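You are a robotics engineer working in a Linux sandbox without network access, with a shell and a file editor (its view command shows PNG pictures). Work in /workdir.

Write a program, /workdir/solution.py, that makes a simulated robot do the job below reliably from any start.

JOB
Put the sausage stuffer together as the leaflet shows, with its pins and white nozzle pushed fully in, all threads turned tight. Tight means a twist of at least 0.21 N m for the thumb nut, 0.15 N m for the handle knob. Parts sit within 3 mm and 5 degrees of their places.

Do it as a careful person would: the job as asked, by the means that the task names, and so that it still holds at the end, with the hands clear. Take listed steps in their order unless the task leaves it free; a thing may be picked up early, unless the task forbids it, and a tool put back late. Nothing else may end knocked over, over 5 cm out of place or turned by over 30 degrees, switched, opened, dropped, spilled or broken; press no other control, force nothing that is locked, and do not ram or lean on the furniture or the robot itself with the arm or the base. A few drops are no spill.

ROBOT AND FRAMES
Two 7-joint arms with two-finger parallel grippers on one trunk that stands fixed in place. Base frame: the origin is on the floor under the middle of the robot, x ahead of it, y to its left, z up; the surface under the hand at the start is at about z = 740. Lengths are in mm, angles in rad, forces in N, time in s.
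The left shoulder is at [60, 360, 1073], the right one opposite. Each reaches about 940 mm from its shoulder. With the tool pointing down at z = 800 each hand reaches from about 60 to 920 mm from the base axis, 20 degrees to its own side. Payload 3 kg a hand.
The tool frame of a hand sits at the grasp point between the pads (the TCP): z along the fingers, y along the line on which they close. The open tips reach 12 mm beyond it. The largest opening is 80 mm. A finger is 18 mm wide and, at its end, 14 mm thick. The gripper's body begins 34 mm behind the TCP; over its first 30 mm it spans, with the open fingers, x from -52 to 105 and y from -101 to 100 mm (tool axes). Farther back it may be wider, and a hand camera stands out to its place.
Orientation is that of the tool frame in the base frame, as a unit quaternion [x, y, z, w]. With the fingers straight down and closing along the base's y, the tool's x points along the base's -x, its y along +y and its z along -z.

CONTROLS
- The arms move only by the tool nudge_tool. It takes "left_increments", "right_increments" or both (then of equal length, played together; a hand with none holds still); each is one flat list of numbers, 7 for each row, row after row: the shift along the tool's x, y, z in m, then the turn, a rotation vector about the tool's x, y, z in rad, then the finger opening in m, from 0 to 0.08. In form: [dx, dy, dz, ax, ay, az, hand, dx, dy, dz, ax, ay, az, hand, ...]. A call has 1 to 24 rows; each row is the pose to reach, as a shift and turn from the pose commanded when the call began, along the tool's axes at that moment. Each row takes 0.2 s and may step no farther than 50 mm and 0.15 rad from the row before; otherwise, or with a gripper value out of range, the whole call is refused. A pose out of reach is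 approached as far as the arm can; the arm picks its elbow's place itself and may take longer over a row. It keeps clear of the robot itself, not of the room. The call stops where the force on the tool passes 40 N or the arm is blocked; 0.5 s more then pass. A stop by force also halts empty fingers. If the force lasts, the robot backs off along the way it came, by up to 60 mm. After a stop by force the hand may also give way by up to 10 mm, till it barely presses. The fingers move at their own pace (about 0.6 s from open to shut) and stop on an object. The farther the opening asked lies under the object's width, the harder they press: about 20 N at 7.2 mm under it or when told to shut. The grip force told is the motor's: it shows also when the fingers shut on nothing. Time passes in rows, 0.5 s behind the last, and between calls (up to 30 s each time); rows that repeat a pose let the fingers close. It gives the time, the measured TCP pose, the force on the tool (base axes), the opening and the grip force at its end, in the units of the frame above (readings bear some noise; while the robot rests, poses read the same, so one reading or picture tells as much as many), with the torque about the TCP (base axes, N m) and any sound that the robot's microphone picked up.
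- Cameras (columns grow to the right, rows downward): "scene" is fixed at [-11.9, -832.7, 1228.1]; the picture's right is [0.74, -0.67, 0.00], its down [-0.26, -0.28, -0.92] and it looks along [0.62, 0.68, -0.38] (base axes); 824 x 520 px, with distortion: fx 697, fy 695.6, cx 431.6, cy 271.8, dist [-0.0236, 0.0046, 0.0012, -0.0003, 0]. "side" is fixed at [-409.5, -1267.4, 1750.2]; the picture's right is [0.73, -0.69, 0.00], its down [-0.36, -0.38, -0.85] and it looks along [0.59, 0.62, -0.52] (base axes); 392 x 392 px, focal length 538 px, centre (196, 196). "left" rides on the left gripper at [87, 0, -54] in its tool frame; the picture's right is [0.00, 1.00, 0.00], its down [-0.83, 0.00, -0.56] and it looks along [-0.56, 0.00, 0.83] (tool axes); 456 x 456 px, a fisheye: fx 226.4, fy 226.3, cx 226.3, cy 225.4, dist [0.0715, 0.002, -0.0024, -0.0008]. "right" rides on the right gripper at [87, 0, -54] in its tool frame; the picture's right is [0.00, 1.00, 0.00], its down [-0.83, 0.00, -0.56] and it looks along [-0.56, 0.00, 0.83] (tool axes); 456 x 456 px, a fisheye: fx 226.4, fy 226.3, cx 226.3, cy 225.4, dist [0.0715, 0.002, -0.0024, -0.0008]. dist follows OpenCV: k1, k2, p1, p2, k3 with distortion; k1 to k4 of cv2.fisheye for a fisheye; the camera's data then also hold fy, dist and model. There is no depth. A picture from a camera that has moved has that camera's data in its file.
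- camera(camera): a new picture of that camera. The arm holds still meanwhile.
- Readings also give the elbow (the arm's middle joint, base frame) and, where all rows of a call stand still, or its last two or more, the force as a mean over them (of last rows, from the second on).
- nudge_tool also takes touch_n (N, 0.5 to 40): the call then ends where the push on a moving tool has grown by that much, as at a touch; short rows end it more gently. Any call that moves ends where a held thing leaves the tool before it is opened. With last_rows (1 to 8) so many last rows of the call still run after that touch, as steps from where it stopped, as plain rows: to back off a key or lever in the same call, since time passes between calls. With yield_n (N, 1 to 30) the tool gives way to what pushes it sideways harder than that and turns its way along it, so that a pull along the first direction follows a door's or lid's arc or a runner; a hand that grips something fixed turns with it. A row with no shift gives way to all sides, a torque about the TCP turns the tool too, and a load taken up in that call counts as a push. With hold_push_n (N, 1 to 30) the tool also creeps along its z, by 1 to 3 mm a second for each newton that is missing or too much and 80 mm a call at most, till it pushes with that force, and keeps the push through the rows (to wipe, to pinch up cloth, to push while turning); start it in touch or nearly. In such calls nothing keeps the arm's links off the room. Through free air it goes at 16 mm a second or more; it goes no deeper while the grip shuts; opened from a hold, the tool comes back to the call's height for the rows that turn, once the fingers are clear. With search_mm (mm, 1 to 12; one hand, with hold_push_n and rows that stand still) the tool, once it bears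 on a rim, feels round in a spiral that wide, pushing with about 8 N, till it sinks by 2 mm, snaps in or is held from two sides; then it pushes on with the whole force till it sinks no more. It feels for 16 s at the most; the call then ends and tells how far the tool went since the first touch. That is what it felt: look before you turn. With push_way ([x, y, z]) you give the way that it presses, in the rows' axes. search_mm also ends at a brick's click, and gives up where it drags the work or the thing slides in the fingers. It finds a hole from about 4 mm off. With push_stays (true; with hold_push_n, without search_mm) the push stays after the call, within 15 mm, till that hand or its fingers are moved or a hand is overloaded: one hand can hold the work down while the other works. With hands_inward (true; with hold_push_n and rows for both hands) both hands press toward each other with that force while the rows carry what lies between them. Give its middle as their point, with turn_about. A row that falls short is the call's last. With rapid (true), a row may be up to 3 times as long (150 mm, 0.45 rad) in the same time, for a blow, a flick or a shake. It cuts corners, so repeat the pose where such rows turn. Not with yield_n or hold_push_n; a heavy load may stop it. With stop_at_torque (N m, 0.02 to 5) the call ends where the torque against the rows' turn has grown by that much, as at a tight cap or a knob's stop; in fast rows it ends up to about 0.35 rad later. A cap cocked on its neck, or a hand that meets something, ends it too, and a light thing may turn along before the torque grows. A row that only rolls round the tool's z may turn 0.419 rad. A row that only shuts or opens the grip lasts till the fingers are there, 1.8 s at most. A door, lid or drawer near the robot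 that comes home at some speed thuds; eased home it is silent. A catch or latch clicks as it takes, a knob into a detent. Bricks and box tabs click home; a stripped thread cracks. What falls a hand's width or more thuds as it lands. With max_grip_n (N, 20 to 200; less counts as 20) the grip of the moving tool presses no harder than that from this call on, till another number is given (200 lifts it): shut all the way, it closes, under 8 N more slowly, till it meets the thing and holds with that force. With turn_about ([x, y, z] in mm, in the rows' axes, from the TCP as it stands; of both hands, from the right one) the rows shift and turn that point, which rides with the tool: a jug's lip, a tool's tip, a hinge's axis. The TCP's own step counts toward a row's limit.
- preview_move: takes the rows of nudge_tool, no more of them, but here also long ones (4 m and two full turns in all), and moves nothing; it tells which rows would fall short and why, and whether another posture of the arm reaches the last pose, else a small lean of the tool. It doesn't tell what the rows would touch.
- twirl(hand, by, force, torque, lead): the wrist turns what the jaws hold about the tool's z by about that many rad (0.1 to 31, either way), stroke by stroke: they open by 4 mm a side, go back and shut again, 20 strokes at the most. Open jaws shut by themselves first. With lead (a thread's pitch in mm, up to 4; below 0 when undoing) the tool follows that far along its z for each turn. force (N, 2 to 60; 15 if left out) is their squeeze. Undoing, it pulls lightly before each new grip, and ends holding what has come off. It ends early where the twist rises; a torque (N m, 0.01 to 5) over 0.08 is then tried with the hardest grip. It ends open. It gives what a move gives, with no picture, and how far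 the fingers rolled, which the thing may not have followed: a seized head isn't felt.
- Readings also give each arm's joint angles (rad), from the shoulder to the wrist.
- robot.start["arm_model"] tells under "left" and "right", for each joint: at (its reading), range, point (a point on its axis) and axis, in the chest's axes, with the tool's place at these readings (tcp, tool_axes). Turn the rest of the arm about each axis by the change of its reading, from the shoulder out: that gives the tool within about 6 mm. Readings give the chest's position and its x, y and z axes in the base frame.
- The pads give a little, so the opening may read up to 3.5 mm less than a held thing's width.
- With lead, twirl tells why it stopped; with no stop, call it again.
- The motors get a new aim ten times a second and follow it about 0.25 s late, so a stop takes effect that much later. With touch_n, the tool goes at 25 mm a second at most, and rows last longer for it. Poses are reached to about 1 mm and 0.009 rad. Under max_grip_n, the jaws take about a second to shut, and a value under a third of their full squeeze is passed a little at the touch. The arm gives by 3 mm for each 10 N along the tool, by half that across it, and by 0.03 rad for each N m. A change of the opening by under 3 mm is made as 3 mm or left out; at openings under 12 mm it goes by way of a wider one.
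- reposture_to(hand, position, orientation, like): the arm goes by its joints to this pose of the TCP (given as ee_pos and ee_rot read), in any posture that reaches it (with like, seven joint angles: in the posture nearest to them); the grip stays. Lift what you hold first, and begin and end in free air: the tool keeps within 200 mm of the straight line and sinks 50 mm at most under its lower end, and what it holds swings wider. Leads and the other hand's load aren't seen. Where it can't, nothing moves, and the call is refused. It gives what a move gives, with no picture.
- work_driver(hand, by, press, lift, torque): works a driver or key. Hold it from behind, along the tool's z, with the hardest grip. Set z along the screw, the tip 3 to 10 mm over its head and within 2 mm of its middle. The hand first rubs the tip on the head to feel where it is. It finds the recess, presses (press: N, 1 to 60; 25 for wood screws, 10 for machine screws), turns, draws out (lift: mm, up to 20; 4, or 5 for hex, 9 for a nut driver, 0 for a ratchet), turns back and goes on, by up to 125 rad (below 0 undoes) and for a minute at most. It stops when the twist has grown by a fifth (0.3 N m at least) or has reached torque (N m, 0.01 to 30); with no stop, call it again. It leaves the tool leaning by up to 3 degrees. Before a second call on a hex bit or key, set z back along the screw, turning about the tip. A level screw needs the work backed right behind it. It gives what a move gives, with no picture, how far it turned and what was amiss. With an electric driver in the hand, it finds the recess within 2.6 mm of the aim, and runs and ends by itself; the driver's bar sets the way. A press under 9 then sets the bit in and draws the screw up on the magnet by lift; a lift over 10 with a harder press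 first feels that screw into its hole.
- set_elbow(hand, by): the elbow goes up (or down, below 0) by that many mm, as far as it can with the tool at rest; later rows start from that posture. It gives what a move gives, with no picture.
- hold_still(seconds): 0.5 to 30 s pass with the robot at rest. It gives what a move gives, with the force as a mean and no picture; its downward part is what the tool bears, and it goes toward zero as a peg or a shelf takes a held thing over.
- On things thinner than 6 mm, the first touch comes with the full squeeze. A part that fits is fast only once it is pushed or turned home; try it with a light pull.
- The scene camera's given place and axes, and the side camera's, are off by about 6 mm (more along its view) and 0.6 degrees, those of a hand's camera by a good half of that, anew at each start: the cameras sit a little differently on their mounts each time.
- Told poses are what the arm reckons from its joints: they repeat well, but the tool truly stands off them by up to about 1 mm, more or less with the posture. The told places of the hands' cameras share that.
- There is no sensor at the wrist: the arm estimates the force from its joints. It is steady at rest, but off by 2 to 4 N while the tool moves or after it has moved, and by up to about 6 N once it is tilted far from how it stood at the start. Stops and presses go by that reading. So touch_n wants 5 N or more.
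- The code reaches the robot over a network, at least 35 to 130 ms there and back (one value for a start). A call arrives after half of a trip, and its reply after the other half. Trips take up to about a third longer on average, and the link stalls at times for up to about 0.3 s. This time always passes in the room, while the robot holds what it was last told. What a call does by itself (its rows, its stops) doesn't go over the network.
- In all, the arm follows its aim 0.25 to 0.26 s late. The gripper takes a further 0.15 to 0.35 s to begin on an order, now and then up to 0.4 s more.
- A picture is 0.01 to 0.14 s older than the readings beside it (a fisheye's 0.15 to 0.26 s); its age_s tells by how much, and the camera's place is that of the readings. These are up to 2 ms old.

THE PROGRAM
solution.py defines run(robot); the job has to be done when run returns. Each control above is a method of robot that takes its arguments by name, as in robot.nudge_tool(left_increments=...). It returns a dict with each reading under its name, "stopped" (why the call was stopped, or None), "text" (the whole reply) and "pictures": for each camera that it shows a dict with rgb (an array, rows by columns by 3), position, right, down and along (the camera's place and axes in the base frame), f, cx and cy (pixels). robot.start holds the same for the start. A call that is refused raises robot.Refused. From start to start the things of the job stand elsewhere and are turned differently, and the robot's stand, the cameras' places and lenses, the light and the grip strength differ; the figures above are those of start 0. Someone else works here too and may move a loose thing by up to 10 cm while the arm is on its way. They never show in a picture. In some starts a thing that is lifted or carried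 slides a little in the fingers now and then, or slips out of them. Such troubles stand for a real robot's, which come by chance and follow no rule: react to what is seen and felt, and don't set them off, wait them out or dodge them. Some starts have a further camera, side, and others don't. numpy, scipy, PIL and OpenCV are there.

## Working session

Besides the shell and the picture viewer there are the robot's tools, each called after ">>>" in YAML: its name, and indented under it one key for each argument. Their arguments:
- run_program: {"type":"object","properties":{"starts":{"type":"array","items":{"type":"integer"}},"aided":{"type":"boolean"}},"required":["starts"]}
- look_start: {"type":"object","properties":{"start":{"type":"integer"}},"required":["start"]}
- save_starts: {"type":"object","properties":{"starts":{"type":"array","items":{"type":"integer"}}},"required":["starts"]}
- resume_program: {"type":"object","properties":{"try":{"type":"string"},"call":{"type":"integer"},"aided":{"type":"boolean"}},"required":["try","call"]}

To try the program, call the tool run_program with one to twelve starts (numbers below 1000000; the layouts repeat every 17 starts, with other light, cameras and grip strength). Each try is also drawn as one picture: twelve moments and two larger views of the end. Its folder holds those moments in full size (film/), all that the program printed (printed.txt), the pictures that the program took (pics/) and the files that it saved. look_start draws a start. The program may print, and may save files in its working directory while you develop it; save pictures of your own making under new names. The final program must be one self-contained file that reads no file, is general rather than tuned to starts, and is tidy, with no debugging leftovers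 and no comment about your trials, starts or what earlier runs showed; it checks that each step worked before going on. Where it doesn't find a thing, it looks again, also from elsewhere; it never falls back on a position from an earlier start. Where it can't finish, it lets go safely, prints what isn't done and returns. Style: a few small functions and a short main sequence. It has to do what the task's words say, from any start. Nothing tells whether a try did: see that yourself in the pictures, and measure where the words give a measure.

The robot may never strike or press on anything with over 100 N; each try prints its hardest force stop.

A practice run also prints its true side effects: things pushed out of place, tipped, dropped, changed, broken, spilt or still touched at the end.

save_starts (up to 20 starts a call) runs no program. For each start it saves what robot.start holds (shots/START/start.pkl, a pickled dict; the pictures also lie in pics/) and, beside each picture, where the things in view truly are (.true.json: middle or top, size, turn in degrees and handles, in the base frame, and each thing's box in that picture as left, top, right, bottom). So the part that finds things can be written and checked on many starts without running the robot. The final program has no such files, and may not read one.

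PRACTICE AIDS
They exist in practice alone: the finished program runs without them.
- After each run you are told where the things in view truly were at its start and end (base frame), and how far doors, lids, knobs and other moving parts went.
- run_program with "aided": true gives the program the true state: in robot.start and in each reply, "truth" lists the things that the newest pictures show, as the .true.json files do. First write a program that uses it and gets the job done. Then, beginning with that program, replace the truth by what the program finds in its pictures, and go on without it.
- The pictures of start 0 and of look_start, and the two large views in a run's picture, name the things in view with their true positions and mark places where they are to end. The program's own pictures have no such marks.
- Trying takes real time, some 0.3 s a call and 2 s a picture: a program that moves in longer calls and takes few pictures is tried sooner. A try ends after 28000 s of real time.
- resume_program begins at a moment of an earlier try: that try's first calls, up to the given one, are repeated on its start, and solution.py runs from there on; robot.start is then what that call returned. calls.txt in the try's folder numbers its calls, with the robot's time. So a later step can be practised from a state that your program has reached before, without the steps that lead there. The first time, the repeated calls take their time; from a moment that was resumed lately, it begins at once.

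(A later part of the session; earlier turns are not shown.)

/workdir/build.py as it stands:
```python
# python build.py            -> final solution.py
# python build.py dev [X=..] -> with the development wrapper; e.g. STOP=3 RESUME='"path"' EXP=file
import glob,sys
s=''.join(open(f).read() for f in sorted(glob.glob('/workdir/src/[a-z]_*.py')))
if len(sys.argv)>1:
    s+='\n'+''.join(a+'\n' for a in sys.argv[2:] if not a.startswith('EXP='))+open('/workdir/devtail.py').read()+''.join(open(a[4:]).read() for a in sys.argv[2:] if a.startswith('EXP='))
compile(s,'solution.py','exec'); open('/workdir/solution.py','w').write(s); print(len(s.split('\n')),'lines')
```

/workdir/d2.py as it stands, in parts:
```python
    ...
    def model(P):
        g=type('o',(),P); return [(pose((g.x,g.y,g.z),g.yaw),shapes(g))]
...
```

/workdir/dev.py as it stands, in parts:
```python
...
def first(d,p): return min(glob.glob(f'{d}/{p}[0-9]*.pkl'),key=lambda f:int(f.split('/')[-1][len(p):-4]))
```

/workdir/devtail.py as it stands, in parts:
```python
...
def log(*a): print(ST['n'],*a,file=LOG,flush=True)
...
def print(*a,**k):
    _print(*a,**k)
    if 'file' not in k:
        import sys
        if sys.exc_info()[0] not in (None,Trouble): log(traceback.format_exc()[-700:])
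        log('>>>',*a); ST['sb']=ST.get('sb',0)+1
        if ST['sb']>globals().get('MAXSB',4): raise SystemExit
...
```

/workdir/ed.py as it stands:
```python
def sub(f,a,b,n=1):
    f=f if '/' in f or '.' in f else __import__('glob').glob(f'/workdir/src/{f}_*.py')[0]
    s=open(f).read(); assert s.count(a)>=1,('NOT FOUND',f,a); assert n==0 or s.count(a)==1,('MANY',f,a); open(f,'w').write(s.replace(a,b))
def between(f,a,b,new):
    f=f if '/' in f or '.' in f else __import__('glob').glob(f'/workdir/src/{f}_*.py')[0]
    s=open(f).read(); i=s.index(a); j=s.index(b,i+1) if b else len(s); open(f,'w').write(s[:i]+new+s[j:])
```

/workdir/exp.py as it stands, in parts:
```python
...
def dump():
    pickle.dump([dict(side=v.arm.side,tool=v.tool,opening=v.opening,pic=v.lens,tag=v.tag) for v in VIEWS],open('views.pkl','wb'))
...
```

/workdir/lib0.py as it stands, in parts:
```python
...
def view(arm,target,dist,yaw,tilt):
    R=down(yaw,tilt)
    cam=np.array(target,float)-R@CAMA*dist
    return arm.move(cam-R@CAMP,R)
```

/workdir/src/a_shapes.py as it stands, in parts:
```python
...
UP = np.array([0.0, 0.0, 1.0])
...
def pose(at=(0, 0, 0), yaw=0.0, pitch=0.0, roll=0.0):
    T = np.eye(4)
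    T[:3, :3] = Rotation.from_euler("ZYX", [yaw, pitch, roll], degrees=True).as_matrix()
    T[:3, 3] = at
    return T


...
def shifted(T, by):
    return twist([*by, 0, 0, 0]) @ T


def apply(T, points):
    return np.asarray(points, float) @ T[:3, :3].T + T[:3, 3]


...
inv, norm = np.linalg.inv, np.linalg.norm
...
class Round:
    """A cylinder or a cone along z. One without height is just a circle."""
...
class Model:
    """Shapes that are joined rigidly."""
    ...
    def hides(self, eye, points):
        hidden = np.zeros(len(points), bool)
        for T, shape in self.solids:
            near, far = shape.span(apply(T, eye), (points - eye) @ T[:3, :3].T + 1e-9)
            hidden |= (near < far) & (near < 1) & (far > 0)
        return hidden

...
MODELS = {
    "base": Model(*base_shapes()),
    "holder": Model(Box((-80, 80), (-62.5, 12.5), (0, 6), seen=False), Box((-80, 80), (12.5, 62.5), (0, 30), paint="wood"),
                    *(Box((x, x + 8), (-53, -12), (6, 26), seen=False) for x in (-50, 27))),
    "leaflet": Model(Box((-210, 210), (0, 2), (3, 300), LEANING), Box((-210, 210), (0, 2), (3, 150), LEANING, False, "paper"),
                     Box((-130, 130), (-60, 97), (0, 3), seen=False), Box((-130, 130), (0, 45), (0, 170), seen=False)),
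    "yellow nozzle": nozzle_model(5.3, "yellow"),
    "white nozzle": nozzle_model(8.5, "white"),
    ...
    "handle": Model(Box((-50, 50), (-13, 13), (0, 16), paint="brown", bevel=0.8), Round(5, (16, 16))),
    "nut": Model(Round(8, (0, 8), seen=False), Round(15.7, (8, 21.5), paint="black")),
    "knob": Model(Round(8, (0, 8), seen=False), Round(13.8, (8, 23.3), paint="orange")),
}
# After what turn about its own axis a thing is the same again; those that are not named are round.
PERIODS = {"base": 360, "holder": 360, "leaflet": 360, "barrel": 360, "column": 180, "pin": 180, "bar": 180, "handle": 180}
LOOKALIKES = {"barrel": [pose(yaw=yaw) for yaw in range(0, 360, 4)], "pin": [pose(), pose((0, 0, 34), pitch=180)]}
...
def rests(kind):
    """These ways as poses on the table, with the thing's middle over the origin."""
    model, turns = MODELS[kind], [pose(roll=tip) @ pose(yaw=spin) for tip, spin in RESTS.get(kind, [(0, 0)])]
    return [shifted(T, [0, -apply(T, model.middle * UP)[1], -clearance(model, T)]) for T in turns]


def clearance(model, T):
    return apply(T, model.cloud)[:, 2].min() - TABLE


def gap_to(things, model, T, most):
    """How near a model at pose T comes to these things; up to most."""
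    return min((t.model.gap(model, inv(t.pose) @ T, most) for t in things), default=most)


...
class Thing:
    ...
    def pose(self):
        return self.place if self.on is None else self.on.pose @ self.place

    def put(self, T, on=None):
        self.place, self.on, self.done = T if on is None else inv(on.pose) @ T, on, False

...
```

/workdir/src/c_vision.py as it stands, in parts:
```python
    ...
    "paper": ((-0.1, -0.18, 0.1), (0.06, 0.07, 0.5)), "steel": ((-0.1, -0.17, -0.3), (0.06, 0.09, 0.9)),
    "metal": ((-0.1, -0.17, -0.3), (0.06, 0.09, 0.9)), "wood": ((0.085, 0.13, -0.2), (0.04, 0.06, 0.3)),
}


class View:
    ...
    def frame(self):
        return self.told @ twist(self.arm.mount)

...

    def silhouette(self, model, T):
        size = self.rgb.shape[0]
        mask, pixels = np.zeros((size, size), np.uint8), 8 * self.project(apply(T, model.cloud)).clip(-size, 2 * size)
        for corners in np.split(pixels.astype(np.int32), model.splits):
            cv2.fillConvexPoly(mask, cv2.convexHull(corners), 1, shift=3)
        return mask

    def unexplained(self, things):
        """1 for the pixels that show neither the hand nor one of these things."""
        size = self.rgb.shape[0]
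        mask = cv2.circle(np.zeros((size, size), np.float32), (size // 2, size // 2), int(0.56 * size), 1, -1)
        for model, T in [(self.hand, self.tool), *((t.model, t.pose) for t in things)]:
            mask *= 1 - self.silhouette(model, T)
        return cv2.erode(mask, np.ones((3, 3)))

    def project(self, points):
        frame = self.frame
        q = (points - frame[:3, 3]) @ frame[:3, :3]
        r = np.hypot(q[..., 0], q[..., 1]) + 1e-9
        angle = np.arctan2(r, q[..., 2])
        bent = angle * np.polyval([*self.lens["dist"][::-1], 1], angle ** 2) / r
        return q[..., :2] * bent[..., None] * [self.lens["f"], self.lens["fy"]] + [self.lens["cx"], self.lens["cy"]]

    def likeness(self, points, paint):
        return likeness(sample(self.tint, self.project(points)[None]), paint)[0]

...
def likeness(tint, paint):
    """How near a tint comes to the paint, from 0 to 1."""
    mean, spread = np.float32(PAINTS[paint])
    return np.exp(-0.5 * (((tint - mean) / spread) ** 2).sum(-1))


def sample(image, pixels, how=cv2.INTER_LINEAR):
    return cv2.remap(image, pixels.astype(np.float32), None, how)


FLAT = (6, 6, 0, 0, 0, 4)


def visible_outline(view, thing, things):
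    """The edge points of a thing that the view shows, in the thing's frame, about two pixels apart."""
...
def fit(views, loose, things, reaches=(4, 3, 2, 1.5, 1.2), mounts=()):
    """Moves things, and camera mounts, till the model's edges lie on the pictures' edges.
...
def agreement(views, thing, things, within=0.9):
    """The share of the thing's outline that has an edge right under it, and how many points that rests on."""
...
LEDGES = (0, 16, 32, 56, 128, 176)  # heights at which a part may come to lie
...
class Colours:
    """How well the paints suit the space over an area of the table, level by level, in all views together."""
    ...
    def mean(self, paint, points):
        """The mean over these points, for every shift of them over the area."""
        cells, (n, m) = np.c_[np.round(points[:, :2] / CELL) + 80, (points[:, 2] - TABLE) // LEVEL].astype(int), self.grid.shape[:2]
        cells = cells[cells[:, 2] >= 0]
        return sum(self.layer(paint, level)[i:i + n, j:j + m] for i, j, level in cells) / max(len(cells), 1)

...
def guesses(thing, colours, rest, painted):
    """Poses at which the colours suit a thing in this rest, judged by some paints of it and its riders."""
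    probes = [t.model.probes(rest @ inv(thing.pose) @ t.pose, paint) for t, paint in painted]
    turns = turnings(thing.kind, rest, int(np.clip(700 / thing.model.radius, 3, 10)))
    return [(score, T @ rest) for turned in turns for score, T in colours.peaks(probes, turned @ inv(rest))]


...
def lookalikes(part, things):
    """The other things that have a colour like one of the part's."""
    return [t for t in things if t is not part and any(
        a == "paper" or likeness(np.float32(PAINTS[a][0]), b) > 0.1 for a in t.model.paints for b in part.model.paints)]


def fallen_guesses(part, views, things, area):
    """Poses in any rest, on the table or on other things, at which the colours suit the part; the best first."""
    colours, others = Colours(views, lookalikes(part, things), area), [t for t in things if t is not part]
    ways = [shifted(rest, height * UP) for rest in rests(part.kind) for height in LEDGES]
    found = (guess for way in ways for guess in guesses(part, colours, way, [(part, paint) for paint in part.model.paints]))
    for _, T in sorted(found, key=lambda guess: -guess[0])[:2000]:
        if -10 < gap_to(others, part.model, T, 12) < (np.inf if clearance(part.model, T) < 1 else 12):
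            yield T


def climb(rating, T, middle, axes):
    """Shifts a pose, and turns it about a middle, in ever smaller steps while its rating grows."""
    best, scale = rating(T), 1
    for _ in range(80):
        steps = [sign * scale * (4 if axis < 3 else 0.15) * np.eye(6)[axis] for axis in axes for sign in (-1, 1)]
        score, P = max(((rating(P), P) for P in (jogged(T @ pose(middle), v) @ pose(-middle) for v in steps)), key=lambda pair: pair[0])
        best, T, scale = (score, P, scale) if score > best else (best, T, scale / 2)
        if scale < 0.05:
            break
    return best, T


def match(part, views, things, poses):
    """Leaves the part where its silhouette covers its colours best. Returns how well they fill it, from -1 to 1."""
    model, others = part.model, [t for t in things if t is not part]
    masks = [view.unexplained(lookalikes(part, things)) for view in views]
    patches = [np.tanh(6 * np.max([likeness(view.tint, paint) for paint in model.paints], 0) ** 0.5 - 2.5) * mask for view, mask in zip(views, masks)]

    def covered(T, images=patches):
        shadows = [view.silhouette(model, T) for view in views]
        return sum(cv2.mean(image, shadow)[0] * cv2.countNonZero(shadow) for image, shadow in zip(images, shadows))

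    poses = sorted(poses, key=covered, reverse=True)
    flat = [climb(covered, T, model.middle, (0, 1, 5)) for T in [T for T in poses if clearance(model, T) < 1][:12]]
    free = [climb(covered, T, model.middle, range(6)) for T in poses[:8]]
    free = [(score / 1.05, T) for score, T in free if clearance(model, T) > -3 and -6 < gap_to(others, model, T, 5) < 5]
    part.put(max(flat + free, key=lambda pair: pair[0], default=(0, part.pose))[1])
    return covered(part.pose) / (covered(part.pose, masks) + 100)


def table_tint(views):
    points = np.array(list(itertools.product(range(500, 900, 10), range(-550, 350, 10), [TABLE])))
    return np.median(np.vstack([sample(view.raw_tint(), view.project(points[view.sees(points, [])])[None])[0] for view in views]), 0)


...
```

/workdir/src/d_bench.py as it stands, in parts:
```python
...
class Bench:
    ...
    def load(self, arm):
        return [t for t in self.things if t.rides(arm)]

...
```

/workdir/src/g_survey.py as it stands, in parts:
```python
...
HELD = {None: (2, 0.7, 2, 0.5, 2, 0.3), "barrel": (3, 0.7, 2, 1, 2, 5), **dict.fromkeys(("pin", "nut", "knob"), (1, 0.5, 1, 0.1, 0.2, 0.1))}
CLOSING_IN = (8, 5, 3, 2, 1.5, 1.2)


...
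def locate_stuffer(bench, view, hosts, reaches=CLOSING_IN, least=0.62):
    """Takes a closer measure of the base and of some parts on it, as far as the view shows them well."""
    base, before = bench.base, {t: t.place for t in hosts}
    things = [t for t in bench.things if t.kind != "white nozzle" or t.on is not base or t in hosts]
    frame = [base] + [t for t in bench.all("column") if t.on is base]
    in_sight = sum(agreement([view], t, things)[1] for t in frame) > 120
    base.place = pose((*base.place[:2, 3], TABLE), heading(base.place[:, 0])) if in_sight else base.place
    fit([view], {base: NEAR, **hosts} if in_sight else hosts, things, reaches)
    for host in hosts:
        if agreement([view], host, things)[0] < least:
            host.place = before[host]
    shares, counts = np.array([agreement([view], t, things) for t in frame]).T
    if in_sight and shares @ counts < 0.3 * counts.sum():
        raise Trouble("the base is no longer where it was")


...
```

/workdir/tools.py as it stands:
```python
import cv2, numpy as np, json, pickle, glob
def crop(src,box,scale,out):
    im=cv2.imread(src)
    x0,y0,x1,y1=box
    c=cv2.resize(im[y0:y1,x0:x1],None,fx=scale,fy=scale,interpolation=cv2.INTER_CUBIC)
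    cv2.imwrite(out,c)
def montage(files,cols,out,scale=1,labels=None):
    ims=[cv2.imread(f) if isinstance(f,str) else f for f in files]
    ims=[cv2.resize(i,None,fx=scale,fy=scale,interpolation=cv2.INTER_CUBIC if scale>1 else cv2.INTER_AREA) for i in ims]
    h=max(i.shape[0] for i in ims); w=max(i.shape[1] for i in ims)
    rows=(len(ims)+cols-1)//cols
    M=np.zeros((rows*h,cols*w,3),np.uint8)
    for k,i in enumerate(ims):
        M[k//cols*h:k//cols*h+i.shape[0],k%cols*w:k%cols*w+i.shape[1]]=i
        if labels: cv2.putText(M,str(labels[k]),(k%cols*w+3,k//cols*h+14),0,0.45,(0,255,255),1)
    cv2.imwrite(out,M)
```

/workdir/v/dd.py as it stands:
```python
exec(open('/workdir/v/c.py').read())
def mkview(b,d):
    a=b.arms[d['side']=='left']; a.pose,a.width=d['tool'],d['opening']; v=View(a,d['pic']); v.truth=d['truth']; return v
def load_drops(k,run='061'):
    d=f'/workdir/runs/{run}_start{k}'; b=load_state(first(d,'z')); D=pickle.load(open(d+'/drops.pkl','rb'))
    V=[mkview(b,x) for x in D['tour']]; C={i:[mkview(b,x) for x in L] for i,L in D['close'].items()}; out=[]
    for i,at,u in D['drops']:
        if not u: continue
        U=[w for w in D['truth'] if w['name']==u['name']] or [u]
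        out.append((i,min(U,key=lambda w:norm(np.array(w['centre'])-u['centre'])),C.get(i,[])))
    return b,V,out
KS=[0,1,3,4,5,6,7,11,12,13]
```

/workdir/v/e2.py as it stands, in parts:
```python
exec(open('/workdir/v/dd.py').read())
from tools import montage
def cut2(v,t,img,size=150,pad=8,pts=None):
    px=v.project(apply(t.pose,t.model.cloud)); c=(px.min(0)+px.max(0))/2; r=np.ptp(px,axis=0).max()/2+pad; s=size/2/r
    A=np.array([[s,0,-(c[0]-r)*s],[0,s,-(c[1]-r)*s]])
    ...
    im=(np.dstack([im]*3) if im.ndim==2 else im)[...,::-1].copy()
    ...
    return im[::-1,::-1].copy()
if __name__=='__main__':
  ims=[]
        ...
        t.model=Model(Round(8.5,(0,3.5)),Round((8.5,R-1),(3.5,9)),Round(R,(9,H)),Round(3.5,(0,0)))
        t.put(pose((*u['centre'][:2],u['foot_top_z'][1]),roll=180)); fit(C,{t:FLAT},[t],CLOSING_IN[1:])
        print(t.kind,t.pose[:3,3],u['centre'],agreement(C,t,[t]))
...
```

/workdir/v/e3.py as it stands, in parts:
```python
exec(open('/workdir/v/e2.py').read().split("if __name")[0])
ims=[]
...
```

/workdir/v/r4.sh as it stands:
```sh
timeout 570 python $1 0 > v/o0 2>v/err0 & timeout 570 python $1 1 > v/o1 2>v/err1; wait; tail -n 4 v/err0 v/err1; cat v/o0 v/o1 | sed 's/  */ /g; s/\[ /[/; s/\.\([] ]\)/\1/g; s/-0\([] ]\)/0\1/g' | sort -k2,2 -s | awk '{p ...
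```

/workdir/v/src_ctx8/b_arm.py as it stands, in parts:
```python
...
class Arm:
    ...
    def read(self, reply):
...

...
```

View /workdir/v/m.png

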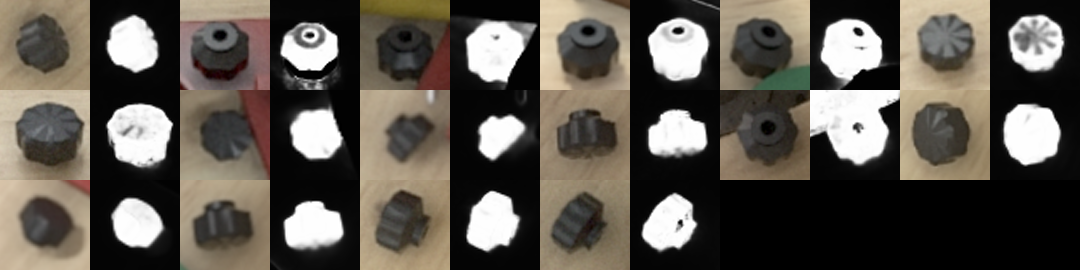

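```bash
cd /workdir && export OMP_NUM_THREADS=1 && python - <<'E'
from ed import *
sub('a','''    "nut": Model(Round(8, (0, 8), seen=False), Round(15.7, (8, 21.5), paint="black")),
    "knob": Model(Round(8, (0, 8), seen=False), Round(13.8, (8, 23.3), paint="orange")),
''','''    "nut": Model(Round(15.7, (8, 21.5), paint="black"), Round((8, 14), (3, 8), seen=False, paint="dark"), Round(8, (0, 3), seen=False)),
    "knob": Model(Round(13.8, (8, 23.3), paint="orange"), Round((8, 12.5), (3, 8), seen=False), Round(8, (0, 3), seen=False)),
''')
sub('c','''"wood": ((0.085, 0.13, -0.2), (0.04, 0.06, 0.3)),
''','''"wood": ((0.085, 0.13, -0.2), (0.04, 0.06, 0.3)),
    "dark": ((-0.03, -0.08, -1.9), (0.16, 0.18, 0.55)),
''')
E
python build.py; cat > v/d4.py <<'E'
exec(open('/workdir/v/dd.py').read())
import sys,time
for k in KS[int(sys.argv[1])::2]:
    b,V,L=load_drops(k); ims=[]; lab=[]
    for i,u,C in L: b.things[i].put(pose())
    for rnd in (0,1):
      for i,u,C in L:
        t=b.things[i]; c=np.array(u['centre'][:2]); t0=time.time()
        if not C: continue
        r=match(t,C,b.things,list(itertools.islice(fallen_guesses(t,C,b.things,np.array([c-60,c+60])),300)))
        if rnd:
            e=apply(t.pose,t.model.middle)-u['centre']; tip=np.degrees(np.arccos(t.pose[2,2]))
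            print(k,t.kind.replace(' ','_'),'t%d/%.0f'%(u['tilt'],tip),'f%.2f'%r,e.round(),'low %.0f'%clearance(t.model,t.pose),flush=True)
    pickle.dump([t.pose for t in b.things],open(f'/workdir/v/ref{k}.pkl','wb'))
E
sed -i 's/NR%2/NR%3/' v/r4.sh; time bash v/r4.sh v/d4.py
```

```text
1685 lines
==> v/err0 <==

==> v/err1 <==
0 bar t163/62 f0.64 [0 0 8] low 4 | 12 bar t0/0 f0.47 [0 -1 0] low -0 | 6 bar t0/90 f0.46 [24 -161 10] low 0
11 bar t0/0 f0.66 [2 -1 0] low 0 | 13 bar t50/123 f0.65 [2 -3 -4] low -0 | 0 barrel t98/90 f0.42 [-10 6 -5] low 0
3 barrel t0/0 f-0.03 [-1 -1 0] low 0 | 5 barrel t90/90 f0.59 [30 -23 0] low -0 | 7 barrel t102/96 f0.39 [-11 -4 8] low 7
1 barrel t12/0 f-0.50 [59 -4 -22] low 0 | 4 barrel t90/90 f0.58 [1 1 0] low -0 | 6 barrel t80/90 f0.50 [2 13 -8] low 0
13 barrel t90/90 f0.40 [-4 -1 5] low 13 | 0 column t0/0 f-0.61 [13 -35 -6] low 0 | 3 column t0/0 f0.03 [-71 -67 -6] low 0
5 column t0/8 f0.13 [-61 -60 2] low 7 | 7 column t90/0 f0.28 [66 -18 78] low 0 | 7 column t104/87 f0.39 [58 4 10] low 18
12 column t94/92 f0.72 [-2 0 3] low 4 | 12 column t0/0 f-0.26 [-54 -60 -56] low 0 | 1 column t83/85 f0.58 [-2 -2 4] low 8
1 column t96/85 f0.60 [19 15 9] low 6 | 4 column t80/81 f0.59 [-2 -1 8] low 7 | 4 column t80/0 f0.12 [-124 76 65] low 0
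6 column t0/90 f-0.59 [-72 -75 -84] low 0 | 11 column t90/0 f0.34 [-49 116 65] low 0 | 11 column t90/98 f0.29 [44 -16 20] low 10
13 column t6/0 f-0.22 [32 -48 -6] low 0 | 0 cover t8/9 f0.73 [0 0 -1] low 14 | 3 cover t15/17 f0.69 [0 0 0] low -1
5 cover t18/153 f0.73 [2 1 -6] low 0 | 7 cover t18/153 f0.85 [-1 4 -6] low 0 | 12 cover t13/14 f0.81 [2 -1 -2] low -3
1 cover t0/0 f0.84 [0 1 0] low 0 | 4 cover t11/11 f0.81 [-1 1 0] low -1 | 6 cover t180/180 f0.72 [1 -1 0] low 0
13 cover t138/131 f0.59 [1 -2 -2] low 13 | 3 handle t22/90 f-0.12 [6 52 -17] low 0 | 5 handle t0/90 f0.23 [0 -2 5] low 0
7 handle t90/90 f-0.17 [0 1 0] low 0 | 12 handle t90/43 f-0.07 [0 -6 5] low 7 | 1 handle t0/0 f0.24 [0 -1 0] low -0
4 handle t0/39 f0.14 [0 -1 6] low -1 | 13 handle t90/90 f-0.09 [0 1 0] low 0 | 0 knob t90/90 f0.83 [1 0 1] low 0
3 knob t15/127 f0.55 [-2 0 6] low 17 | 5 knob t180/90 f0.59 [0 2 2] low 0 | 4 knob t0/88 f0.57 [-1 1 7] low 21
11 knob t0/0 f0.72 [0 1 0] low 0 | 0 nut t51/51 f0.74 [0 -1 1] low 0 | 0 nut t180/69 f0.49 [0 -4 -1] low 10
3 nut t0/0 f0.78 [0 0 0] low 0 | 5 nut t180/180 f0.65 [0 0 0] low 0 | 5 nut t180/171 f0.80 [-1 0 2] low -0
7 nut t0/51 f0.71 [0 3 3] low -0 | 1 nut t180/178 f0.54 [0 -1 3] low 3 | 11 nut t0/90 f0.80 [0 3 4] low 0
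3 pin t0/90 f0.56 [0 0 0] low -0 | 5 pin t0/90 f0.32 [4 -3 0] low 0 | 12 pin t0/90 f0.68 [2 0 0] low 0
12 pin t0/90 f0.70 [1 0 0] low 0 | 4 pin t0/81 f0.40 [-4 0 3] low 19 | 11 pin t90/90 f0.40 [-1 -2 -1] low 0
0 plunger t0/0 f0.68 [0 -1 0] low 0 | 3 plunger t0/0 f0.67 [-1 0 0] low 0 | 7 plunger t0/0 f0.51 [-2 0 0] low 0
12 plunger t104/102 f0.42 [-1 -2 4] low 8 | 1 plunger t0/0 f0.72 [0 0 0] low 0 | 4 plunger t0/0 f0.54 [-1 -2 0] low 0
6 plunger t0/0 f0.72 [-1 -2 0] low 0 | 11 plunger t0/0 f0.58 [-1 0 0] low 0 | 13 plunger t0/0 f0.67 [-1 -1 0] low 0
0 yellow_nozzle t0/0 f0.75 [-2 0 -1] low 30 | 3 yellow_nozzle t0/1 f0.82 [0 0 -3] low 27 | 5 yellow_nozzle t0/13 f0.36 [0 -3 2] low 16
7 yellow_nozzle t97/97 f0.66 [0 1 0] low 0 | 12 yellow_nozzle t97/97 f0.73 [2 -1 0] low 0 | 1 yellow_nozzle t79/78 f0.38 [1 -6 0] low -1
4 yellow_nozzle t0/0 f0.79 [-1 0 0] low 29 | 6 yellow_nozzle t0/85 f0.82 [-20 -58 -57] low 12 | 11 yellow_nozzle t97/97 f0.81 [1 -1 0] low 0
real	3m40.872s
user	6m58.450s
sys	0m0.750s
```

```bash
cd /workdir && for d in runs/05[5689]_start*; do awk -v d=${d#runs/} '/ PLAN /{p=$3" "$4; n0=$1} />>> Setback/{ if ($0 ~ /left the tool|not in the hand|slid too far/) print d, $1, "("$1-n0")", p, substr($0,index($0,"Setback")+9,50)}' $d/log.txt; done; grep -c SLID runs/058_start*/log.txt | tr '\n' ' '
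```

```text
055_start14 376 (14) pin SEAT the right arm stopped: stopped in row 6 (right han
055_start14 894 (10) knob SEAT the right arm stopped: stopped in row 5 (right han
055_start3 46 (10) pin to the left arm stopped: stopped in row 5 (left hand)
058_start26 398 (12) bar SEAT the right arm stopped: stopped in row 7 (right han
058_start26 478 (12) nut SEAT the right arm stopped: stopped in row 5 (right han
058_start27 777 (10) cover SEAT the right arm stopped: stopped in row 5 (right han
058_start28 376 (11) cover SEAT the right arm stopped: stopped in row 5 (right han
058_start28 418 (11) cover SEAT the right arm stopped: stopped in row 5 (right han
058_start29 278 (12) barrel SEAT the right arm stopped: stopped in row 5 (right han
058_start34 473 (17) bar SEAT the right arm stopped: stopped in row 5 (right han
058_start34 626 (13) nut to the left arm stopped: stopped in row 13 (left hand
058_start37 428 (13) bar SEAT the left arm stopped: stopped in row 10 (left hand
058_start38 201 (16) pin SEAT the pin has slid too far in the fingers
runs/058_start26/log.txt:2 runs/058_start27/log.txt:2 runs/058_start28/log.txt:1 runs/058_start29/log.txt:2 runs/058_start30/log.txt:0 runs/058_start31/log.txt:0 runs/058_start32/log.txt:0 runs/058_start34/log.txt:0 runs/058_start35/log.txt:2 runs/058_start36/log.txt:0 runs/058_start37/log.txt:1 runs/058_start38/log.txt:4 
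```

```bash
cd /workdir && export OMP_NUM_THREADS=1 && cat > v/e4.py <<'E'
exec(open('/workdir/v/dd.py').read())
import sys
def per_rest(part,views,things,poses):
    model=part.model
    masks=[view.unexplained(lookalikes(part,things)) for view in views]
    patches=[np.tanh(6*np.max([likeness(view.tint,paint) for paint in model.paints],0)**0.5-2.5)*mask for view,mask in zip(views,masks)]
    def covered(T,images=patches):
        return sum(cv2.mean(image,s)[0]*cv2.countNonZero(s) for image,s in zip(images,[view.silhouette(model,T) for view in views]))
    G=collections.defaultdict(list)
    for T in poses: G[round(np.degrees(np.arccos(np.clip(T[2,2],-1,1)))),round(clearance(model,T))].append(T)
    out=[]
    for key,P in G.items():
        s,T=max((climb(covered,T,model.middle,(0,1,5)) for T in sorted(P,key=covered,reverse=True)[:3]),key=lambda p:p[0])
        out.append((round(s),key))
    return sorted(out,reverse=True)[:4]
for run,k in ([('061',k) for k in KS]+[('060',k) for k in (1,2,3,4,6,7,10,13)])[int(sys.argv[1])::2]:
    b,V,L=load_drops(k,run)
    for i,u,C in L: b.things[i].put(pose())
    for i,u,C in L:
        t=b.things[i]; c=np.array(u['centre'][:2])
        if not C or t.kind not in('nut','knob'): continue
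        print(run,k,t.kind,'t%d z%d'%(u['tilt'],u['foot_top_z'][0]-740),*['%d:%d/%d'%(s,*key) for s,key in per_rest(t,C,b.things,list(fallen_guesses(t,C,b.things,np.array([c-60,c+60]))))],flush=True)
        t.put(pose())
E
sed -i 's/NR%3/NR%2/; s/sort -k2,2 -s/sort -s -k1,1/' v/r4.sh; time bash v/r4.sh v/e4.py
```

```text
==> v/err0 <==

==> v/err1 <==
060 1 knob t90 z-5 1357:90/0 1288:180/0 1264:0/0 | 060 1 nut t0 z0 606:51/0 593:0/0 590:180/0 565:180/16
060 1 nut t90 z-6 393:90/0 300:90/16 280:180/0 267:51/0 | 060 3 nut t51 z-10 1685:51/0 1670:0/0 1570:90/0 1532:180/0
060 3 knob t90 z-5 1258:90/0 1214:0/0 1085:180/0 | 060 6 nut t0 z0 1320:180/0 1279:51/0 1257:0/0 1181:90/0
060 6 nut t10 z52 1848:180/56 1789:51/56 1780:0/56 1686:90/56 | 060 10 knob t0 z40 1085:0/32 1017:90/32 1003:180/32 904:0/16
060 2 knob t90 z-5 1350:90/0 1257:0/0 1199:180/0 | 060 2 nut t90 z-6 1150:90/0 874:51/0 851:180/0 821:0/0
060 2 nut t180 z0 1519:51/0 1518:0/0 1417:180/0 1413:90/0 | 060 4 nut t51 z-10 725:90/0 718:180/0 690:0/0 678:51/0
060 4 nut t90 z-6 1229:90/0 986:51/0 932:180/0 910:0/0 | 060 4 knob t90 z-5 1359:90/0 1253:0/0 1196:180/0
060 7 knob t0 z0 1463:0/0 1379:90/0 1283:180/0 | 060 7 nut t90 z-6 1193:90/0 961:51/0 907:0/0 883:180/0
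060 13 nut t90 z-6 1181:90/0 899:51/0 873:180/0 844:0/0 | 061 0 nut t51 z-10 1262:51/0 1156:90/0 1056:0/0 991:180/0
061 0 nut t180 z16 1475:51/16 1398:90/16 1265:0/16 1215:180/16 | 061 0 knob t90 z-5 1453:90/0 1257:0/0 1199:180/0
061 3 nut t0 z0 3383:0/0 3298:90/0 3245:51/0 2134:180/0 | 061 3 knob t15 z12 -320:90/0 -339:0/0 -880:180/0
061 5 nut t180 z0 1654:180/0 1423:51/0 1399:90/0 1366:0/0 | 061 5 nut t180 z0 2362:180/0 2114:0/0 2074:90/0 2056:51/0
061 5 knob t180 z0 1869:90/0 1683:180/0 1607:0/0 | 061 7 nut t0 z0 1966:51/0 1953:0/0 1912:90/0 1395:180/0
061 1 nut t180 z0 1265:180/0 1256:51/0 1189:90/0 1174:0/0 | 061 4 knob t0 z16 670:0/16 650:90/16 614:180/32 473:180/16
061 11 nut t0 z0 1418:0/0 1379:51/0 1332:90/0 989:180/0 | 061 11 knob t0 z0 2069:0/0 2025:90/0 1460:180/0
real	0m18.370s
user	0m29.563s
sys	0m0.520s
```

```bash
cd /workdir && export OMP_NUM_THREADS=1 && cat > v/e5.py <<'E'
exec(open('/workdir/v/e2.py').read().split("if __name")[0])
ims=[]
def mk(kind):
    if kind=='nut': return Model(Round(15.5,(9,21.7),paint='black'),Round((9,15),(3.5,9),paint='dark'),Round(9,(0,3.5)),Round(3.6,(0,0)))
    return Model(Round(13.8,(9,23.5),paint='orange'),Round((9,13.5),(4,9)),Round(9,(0,4)),Round(3.6,(0,0)))
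if __name__=='__main__':
 for kd in('nut','knob'): MODELS[kd]=mk(kd)
 for run,k,kind,tilt in (('061',5,'knob',180),('061',0,'knob',90),('061',0,'nut',51),('060',13,'nut',90),('060',2,'knob',90),('060',4,'nut',90),('061',11,'nut',0),('061',11,'knob',0)):
    b,V,L=load_drops(k,run)
    for i,u,C in L: b.things[i].put(pose())
    i,u,C=next(x for x in L if b.things[x[0]].kind==kind and x[1]['tilt']==tilt and x[2]); t=b.things[i]; c=np.array(u['centre'][:2])
    P=[T for T in fallen_guesses(t,C,b.things,np.array([c-60,c+60])) if abs(np.degrees(np.arccos(np.clip(T[2,2],-1,1)))-tilt)<2 and clearance(t.model,T)<1]
    import functools
    climb0=climb; climb=lambda r,T,m,axes: climb0(r,T,m,(0,1,5)); match(t,C,b.things,P); climb=climb0
    fit(C,{t:FLAT},[t],(3,2,1.5)); print(kind,tilt,agreement(C,t,[t]),apply(t.pose,t.model.middle)-u['centre'])
    for v in C: ims.append(cut2(v,t,255*(v.rgb/255)**.7,190,5,pts=apply(t.pose,visible_outline(v,t,[t])[0])))
 montage(ims,6,'v/m.png',1)
E
python v/e5.py
```

```text
knob 180 (np.float64(0.36657365105436795), 542) [-2.68  1.03 -0.25]
knob 90 (np.float64(0.5228930039994678), 484) [ 0.69 -0.57  0.8 ]
nut 51 (np.float64(0.48905557778842246), 350) [-0.76 -1.5   0.82]
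nut 90 (np.float64(0.4132455631327518), 372) [ 0.43 -0.13  0.11]
knob 90 (np.float64(0.49051195701521333), 318) [0.61 0.31 0.8 ]
nut 90 (np.float64(0.36648051569397394), 371) [-1.8   0.16  0.11]
nut 0 (np.float64(0.39421166067232954), 349) [ 0.59  0.78 -0.15]
knob 0 (np.float64(0.49604740225789873), 345) [ 0.26  1.12 -0.25]
```

View /workdir/v/m.png

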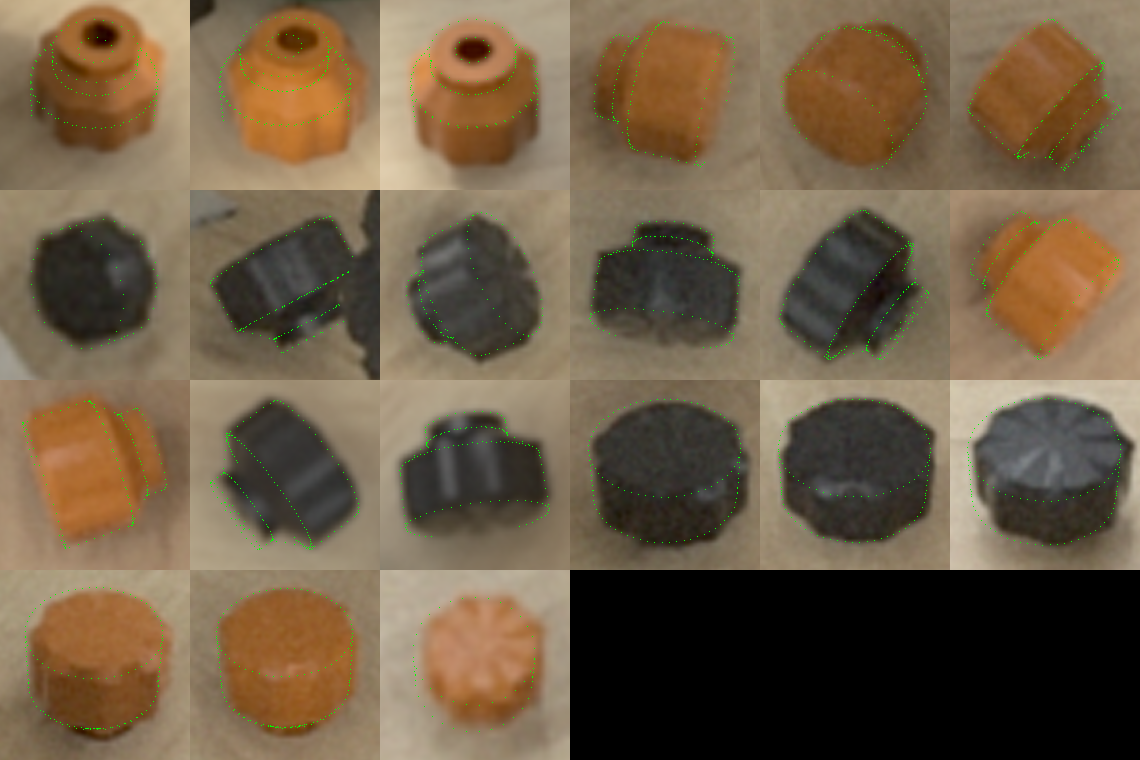

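```bash
cd /workdir && export OMP_NUM_THREADS=1 && cat > v/e4.py <<'E'
exec(open('/workdir/v/e5.py').read().split("if __name")[0])
import sys
for kd in('nut','knob'): MODELS[kd]=mk(kd)
class Cutout:
    def __init__(s,view,part,things):
        s.view,s.model=view,part.model; middle=apply(part.pose,part.model.middle)
        s.zoom=42*norm(middle-view.frame[:3,3])/view.lens['f']/part.model.radius; s.corner=view.project(middle)-70/s.zoom
        image=np.tanh(6*np.max([likeness(view.tint,p) for p in part.model.paints],0)**.5-2.5)*view.unexplained(lookalikes(part,things))
        s.image=sample(image,np.dstack(np.mgrid[-5:145,-5:145][::-1])/s.zoom+s.corner)
    def cover(s,T):
        m=np.zeros((140,140),np.float32)
        for c in np.split((8*s.zoom*(s.view.project(apply(T,s.model.cloud))-s.corner)).clip(-999,2999).astype(np.int32),s.model.splits): cv2.fillConvexPoly(m,cv2.convexHull(c),1,shift=3)
        return (cv2.matchTemplate(s.image,m,cv2.TM_CCORR)-PEN).max()
PEN=(np.mgrid[-5:6,-5:6]**2).sum(0)*2.0
def per_rest(part,views,things,poses):
    model=part.model; part.put(poses[0]); cuts=[Cutout(v,part,things) for v in views]
    def covered(T): return sum(c.cover(T) for c in cuts)/len(cuts)
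    G=collections.defaultdict(list)
    for T in poses: G[round(np.degrees(np.arccos(np.clip(T[2,2],-1,1)))),round(clearance(model,T))].append(T)
    out=[]
    for key,P in G.items():
        s,T=max((climb(covered,T,model.middle,(0,1,5)) for T in sorted(P,key=covered,reverse=True)[:3]),key=lambda p:p[0])
        out.append((round(s),key))
    return sorted(out,reverse=True)[:3]
if __name__=='__main__':
  for run,k in ([('061',k) for k in KS]+[('060',k) for k in (1,2,3,4,6,7,10,13)])[int(sys.argv[1])::2]:
    b,V,L=load_drops(k,run)
    for i,u,C in L: b.things[i].put(pose())
    for i,u,C in L:
        t=b.things[i]; c=np.array(u['centre'][:2])
        if not C or t.kind not in('nut','knob'): continue
        R=per_rest(t,C,b.things,list(fallen_guesses(t,C,b.things,np.array([c-35,c+35]))))
        print(run,k,t.kind,'t%d z%d'%(u['tilt'],u['foot_top_z'][0]-740),'OK' if abs(R[0][1][0]-u['tilt'])<20 else 'BAD',*['%d:%d/%d'%(s,*key) for s,key in R],flush=True)
        t.put(pose())
E
time bash v/r4.sh v/e4.py
```

```text
==> v/err0 <==
  File "<string>", line 1
    exec(open('/workdir/v/e2.py').read().split("
                                               ^
SyntaxError: unterminated string literal (detected at line 1)

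==> v/err1 <==
  File "<string>", line 1
    exec(open('/workdir/v/e2.py').read().split("
                                               ^
SyntaxError: unterminated string literal (detected at line 1)
real	0m0.049s
user	0m0.069s
sys	0m0.018s
```

```bash
cd /workdir && export OMP_NUM_THREADS=1 && sed -i '1s/.*/exec(open("\/workdir\/v\/e5.py").read().rsplit("if __name",1)[0])/' v/e4.py && time bash v/r4.sh v/e4.py
```

```text
==> v/err0 <==

==> v/err1 <==
060 1 knob t90 z-5 OK 3273:90/0 3197:180/0 3146:0/0 | 060 1 nut t0 z0 OK 3706:0/0 3684:51/0 3683:180/16
060 1 nut t90 z-6 OK 2174:90/0 1838:90/16 1704:180/0 | 060 3 nut t51 z-10 OK 3632:51/0 3621:0/0 3588:180/0
060 3 knob t90 z-5 OK 2979:90/0 2847:0/0 2831:180/0 | 060 6 nut t0 z0 BAD 3565:180/0 3483:0/0 3471:51/0
060 6 nut t10 z52 BAD 3626:180/56 3626:51/56 3610:0/56 | 060 10 knob t0 z40 OK 3818:0/32 3696:90/32 3556:180/32
060 2 knob t90 z-5 OK 3299:90/0 3064:180/0 3055:0/0 | 060 2 nut t90 z-6 OK 2576:90/0 2117:51/0 2096:180/0
060 2 nut t180 z0 BAD 3495:51/0 3444:0/0 3370:180/0 | 060 4 nut t51 z-10 BAD 2929:180/0 2884:51/0 2798:0/0
060 4 nut t90 z-6 OK 2651:90/0 2215:180/0 2209:51/0 | 060 4 knob t90 z-5 OK 3177:90/0 2969:180/0 2937:0/0
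060 7 knob t0 z0 OK 3394:0/0 3332:180/0 3211:90/0 | 060 7 nut t90 z-6 OK 2587:90/0 2192:180/0 2181:51/0
060 13 nut t90 z-6 OK 2519:90/0 2082:51/0 2053:180/0 | 061 0 nut t51 z-10 OK 3231:51/0 3015:90/0 2933:180/0
061 0 nut t180 z16 BAD 1870:51/16 1814:90/16 1707:180/16 | 061 0 knob t90 z-5 OK 2218:90/0 2042:0/0 1991:180/0
061 3 nut t0 z0 OK 3551:0/0 3452:90/0 3413:51/0 | 061 3 knob t15 z12 BAD 467:180/0 414:0/0 410:90/0
061 5 nut t180 z0 OK 1964:180/0 1867:90/0 1846:0/0 | 061 5 nut t180 z0 OK 2981:180/0 2828:0/0 2756:90/0
061 5 knob t180 z0 OK 2370:180/0 2292:90/0 2232:0/0 | 061 7 nut t0 z0 OK 3082:0/0 2986:51/0 2919:90/0
061 1 nut t180 z0 BAD 2484:51/0 2416:90/0 2392:180/0 | 061 4 knob t0 z16 OK 2218:0/16 2195:90/16 2167:180/32
061 11 nut t0 z0 OK 1562:0/0 1548:90/0 1520:51/0 | 061 11 knob t0 z0 OK 3022:0/0 2864:90/0 2644:180/0
real	0m43.289s
user	1m11.670s
sys	0m0.578s
```

```bash
cd /workdir && export OMP_NUM_THREADS=1 && python - <<'E'
from ed import *
between('a','''    "nut": Model(''','''}\n# After what''','''    "nut": Model(Round(15.6, (8.5, 21.6), paint="black"), Round((9, 15), (3.5, 8.5), seen=False, paint="dark"), Round(9, (0, 3.5))),
    "knob": Model(Round(13.8, (8.5, 23.4), paint="orange"), Round((9, 13.5), (4, 8.5), seen=False), Round(9, (0, 4))),
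''')
between('c','''    def silhouette(self''','''    def unexplained''','''    def silhouette(self, model, T, size, corner=0.0, zoom=1.0):
        mask, pixels = np.zeros((size, size), np.float32), zoom * (self.project(apply(T, model.cloud)) - corner)
        for corners in np.split((8 * pixels.clip(-size, 2 * size)).astype(np.int32), model.splits):
            cv2.fillConvexPoly(mask, cv2.convexHull(corners), 1, shift=3)
        return mask

''')
sub('c','mask *= 1 - self.silhouette(model, T)','mask *= 1 - self.silhouette(model, T, size)')
between('c','def fallen_guesses','def climb','''def fallen_guesses(part, views, things, area):
    """Poses in any rest, on the table or on other things, at which the colours suit the part; the likeliest first."""
    colours, others = Colours(views, lookalikes(part, things), area), [t for t in things if t is not part]
    ways = [shifted(rest, height * UP) for rest in rests(part.kind) for height in LEDGES]
    found = (guess for way in ways for guess in guesses(part, colours, way, [(part, paint) for paint in part.model.paints]))
    for _, T in sorted(found, key=lambda guess: -guess[0] / np.hypot(300, norm((guess[1] - part.pose)[:2, 3])))[:2000]:
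        if -10 < gap_to(others, part.model, T, 12) < (np.inf if clearance(part.model, T) < 1 else 12):
            yield T


class Cutout:
    """The stretch of a view round a part: from -1 to 1, whether a pixel has the part's colours; 0 where that says nothing."""
    SIZE, PLAY = 150, 5

    def __init__(self, view, part, things):
        eye, middle, cloud = view.frame[:3, 3], apply(part.pose, part.model.middle), apply(part.pose, part.model.cloud)
        half = view.lens["f"] * np.arctan((1.2 * part.model.radius + 12) / norm(middle - eye))
        self.view, self.model, self.frame = view, part.model, (self.SIZE, view.project(middle) - half, self.SIZE / 2 / half)
        pixels = np.dstack(np.indices([self.SIZE + 2 * self.PLAY] * 2)[::-1] - self.PLAY) / self.frame[2] + self.frame[1]
        in_front = [t for t in things if t is not part and t.model.hides(apply(inv(t.pose), eye), apply(inv(t.pose), cloud + 8 * UP)).any()]
        tint = sample(view.tint, pixels)
        own = np.max([likeness(tint, paint) for paint in part.model.paints], 0)
        self.mask = sample(view.unexplained(lookalikes(part, things) + in_front), pixels)
        self.image = np.tanh(np.log((own + 1e-9) / (likeness(tint, "table") + 0.1))) * self.mask
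        self.toll = ((np.indices([2 * self.PLAY + 1] * 2) - self.PLAY) ** 2).sum(0) / (25 * self.frame[2]) ** 2

    def cover(self, T):
        """How much of the colours the part's silhouette takes in, given a little play, and how much it might."""
        shadow = self.view.silhouette(self.model, T, *self.frame)
        area = (shadow * self.mask[self.PLAY:-self.PLAY, self.PLAY:-self.PLAY]).sum()
        return (cv2.matchTemplate(self.image, shadow, cv2.TM_CCORR) - area * self.toll).max(), area


''')
sub('c','''    "dark": ((-0.03, -0.08, -1.9), (0.16, 0.18, 0.55)),''','''    "dark": ((-0.03, -0.08, -1.9), (0.16, 0.18, 0.55)), "table": ((0, 0, -0.15), (0.035, 0.05, 0.4)),''')
between('c','def match(','def table_tint','''def match(part, views, things):
    """Leaves a fallen part as its silhouette and its edges suit close views best. Returns how well its colours fill it."""
    model, others, middle = part.model, [t for t in things if t is not part], apply(part.pose, part.model.middle)[:2]
    poses = list(itertools.islice(fallen_guesses(part, views, things, np.array([middle - 50, middle + 50])), 400)) or [part.pose]
    part.put(poses[0])
    cutouts = [Cutout(view, part, things) for view in views]

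    def cover(T):
        return sum(cutout.cover(T)[0] for cutout in cutouts)

    def rated(T, axes, loose):
        score, T = climb(cover, T, model.middle, axes)
        part.put(T)
        fit(views, {part: loose}, things, CLOSING_IN[2:])
        return score * (1 + 0.3 * agreement(views, part, things, 1.5)[0]), part.pose

    ways = collections.defaultdict(list)
    for T in sorted(poses, key=cover, reverse=True):
        ways[round(T[2, 2], 2), clearance(model, T) < 1].append(T)
    found = [rated(T, (0, 1, 5), FLAT) for (_, on_table), best in ways.items() for T in best[:3 * on_table]]
    for T in [T for best in ways.values() for T in best[:2] if gap_to(others, model, T, 12) < 12]:
        score, T = rated(T, range(6), (3, 3, 3, 3, 3, 3))
        found += [(score / 1.05, T)] * bool(clearance(model, T) > -3 and -6 < gap_to(others, model, T, 5) < 5)
    part.put(max(found, key=lambda pair: pair[0], default=(0, poses[0]))[1])
    covered, area = np.sum([cutout.cover(part.pose) for cutout in cutouts], 0)
    return covered / (area + 300)


''')
sub('g','''CLOSING_IN = (8, 5, 3, 2, 1.5, 1.2)\n''','')
sub('c','''FLAT = (6, 6, 0, 0, 0, 4)\n''','''FLAT = (6, 6, 0, 0, 0, 4)\nCLOSING_IN = (8, 5, 3, 2, 1.5, 1.2)\n''')
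E
python build.py; cat > v/d4.py <<'E'
exec(open('/workdir/v/dd.py').read())
import sys,time
for k in KS[int(sys.argv[1])::2]:
    b,V,L=load_drops(k); ims=[]; lab=[]; rng=np.random.default_rng(k)
    ref=pickle.load(open(f'/workdir/v/ref{k}.pkl','rb'))
    for i,u,C in L: t=b.things[i]; t.put(ref[i] if norm(apply(ref[i],t.model.middle)-u['centre'])<15 else pose())
    for i,u,C in L:
        t=b.things[i]; c=np.array(u['centre']); t0=time.time()
        if not C or len(sys.argv)>2 and t.kind not in sys.argv[2:] or u['tilt']<3 and t.kind in('column','yellow nozzle','white nozzle','plunger'): continue
        t.put(pose(c-t.model.middle+rng.normal(0,4,3)))
        r=match(t,C,b.things)
        e=apply(t.pose,t.model.middle)-u['centre']; tip=np.degrees(np.arccos(t.pose[2,2]))
        print(k,t.kind.replace(' ','_'),'t%d/%.0f'%(u['tilt'],tip),'f%.2f a%.2f'%(r,agreement(C,t,b.things)[0]),e.round(),'%.0fs'%(time.time()-t0),flush=True)
        ref[i]=t.pose
        if norm(e)>15: t.put(pose())
    pickle.dump(ref,open(f'/workdir/v/ref{k}.pkl','wb'))
E
cat > v/r4.sh <<'E'
f=$1; shift; timeout 570 python $f 0 "$@" > v/o0 2>v/err0 & timeout 570 python $f 1 "$@" > v/o1 2>v/err1; wait; tail -qn 4 v/err0 v/err1; cat v/o0 v/o1 | sed 's/  */ /g; s/\[ /[/; s/\.\([] ]\)/\1/g; s/-0\([] ]\)/0\1/g; s/\([fa]\)0\./\1./g' | sort -k2,2 -s | awk '{k=$2; $2=""; printf "%s%s",(k==p?" |":"\n"k":"),$0; p=k}'; echo
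E
time bash v/r4.sh v/d4.py
```

```text
1717 lines

bar:0  t163/122 f.60 a.32 [1 0 7] 12s |12  t0/0 f.49 a.55 [-1 -1 0] 8s |6  t0/90 f.35 a.34 [27 -163 10] 20s |11  t0/0 f.67 a.79 [1 -1 0] 11s |13  t50/129 f.58 a.69 [-6 1 0] 12s
barrel:0  t98/90 f.53 a.26 [30 0 -5] 17s |3  t0/0 f-0.07 a.43 [-1 2 0] 11s |5  t90/90 f.45 a.20 [24 -22 0] 23s |7  t102/100 f.32 a.26 [-7 -5 4] 18s |1  t12/180 f-0.52 a.20 [43 3 -22] 25s |4  t90/90 f.48 a.25 [2 1 0] 16s |6  t80/90 f.44 a.30 [4 -3 -8] 22s |13  t90/91 f.41 a.57 [-2 -1 3] 17s
column:7  t90/0 f.23 a.27 [65 -18 78] 10s |7  t104/87 f.13 a.32 [-27 -3 6] 6s |12  t94/93 f.65 a.77 [1 0 -3] 8s |1  t83/83 f.51 a.42 [-1 0 0] 9s |1  t96/96 f.49 a.45 [-1 2 2] 8s |4  t80/80 f.47 a.49 [-1 -3 4] 12s |4  t80/90 f-0.00 a.41 [2 -10 -13] 13s |11  t90/87 f.26 a.45 [-17 19 8] 10s |11  t90/95 f.18 a.38 [63 -24 15] 10s |13  t6/62 f-0.10 a.36 [7 -35 90] 6s
cover:0  t8/8 f.75 a.51 [1 0 0] 10s |3  t15/16 f.75 a.64 [-1 0 2] 11s |5  t18/18 f.82 a.52 [0 0 1] 9s |7  t18/162 f.85 a.68 [-1 3 -6] 10s |12  t13/13 f.80 a.67 [1 -1 -1] 9s |1  t0/0 f.86 a.56 [0 0 0] 5s |4  t11/10 f.83 a.66 [-1 0 0] 7s |6  t180/180 f.74 a.58 [1 0 0] 2s |13  t138/138 f.60 a.77 [-2 0 2] 13s
handle:3  t22/0 f.29 a.25 [20 38 -22] 7s |5  t0/0 f.34 a.60 [1 0 0] 6s |7  t90/90 f-0.05 a.56 [0 0 0] 8s |12  t90/90 f.21 a.32 [-1 -60 -6] 14s |1  t0/0 f.27 a.61 [0 -1 0] 10s |4  t0/0 f.14 a.65 [-1 0 0] 10s |13  t90/12 f-0.00 a.32 [49 -94 23] 4s
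knob:0  t90/90 f.85 a.53 [0 -1 1] 2s |3  t15/13 f.65 a.58 [-1 0 1] 10s |5  t180/180 f.64 a.44 [0 -3 0] 2s |4  t0/22 f.70 a.42 [-3 -1 2] 9s |11  t0/0 f.79 a.46 [0 1 0] 1s
nut:0  t51/51 f.77 a.58 [0 -2 1] 3s |0  t180/63 f.59 a.33 [-1 -3 -2] 15s |3  t0/0 f.80 a.40 [-1 1 0] 3s |5  t180/180 f.68 a.34 [1 -1 0] 7s |5  t180/179 f.82 a.48 [-1 -1 2] 14s |7  t0/0 f.73 a.51 [-1 1 0] 3s |1  t180/180 f.63 a.49 [0 -1 0] 16s |11  t0/0 f.81 a.41 [1 1 0] 12s
pin:3  t0/90 f.57 a.50 [0 0 0] 4s |5  t0/90 f.46 a.45 [3 -5 0] 7s |12  t0/90 f.68 a.52 [1 -1 0] 2s |12  t0/90 f.73 a.55 [2 0 0] 4s |4  t0/87 f.43 a.43 [-1 1 0] 12s |11  t90/90 f.49 a.43 [1 -2 -1] 7s
plunger:12  t104/104 f.30 a.60 [2 -1 -3] 13s
yellow_nozzle:7  t97/97 f.72 a.61 [-1 1 0] 5s |12  t97/97 f.82 a.53 [2 0 0] 8s |1  t79/79 f.76 a.63 [1 -2 1] 10s |11  t97/97 f.77 a.59 [2 -1 0] 8s
real	5m17.289s
user	10m11.677s
sys	0m0.633s
```

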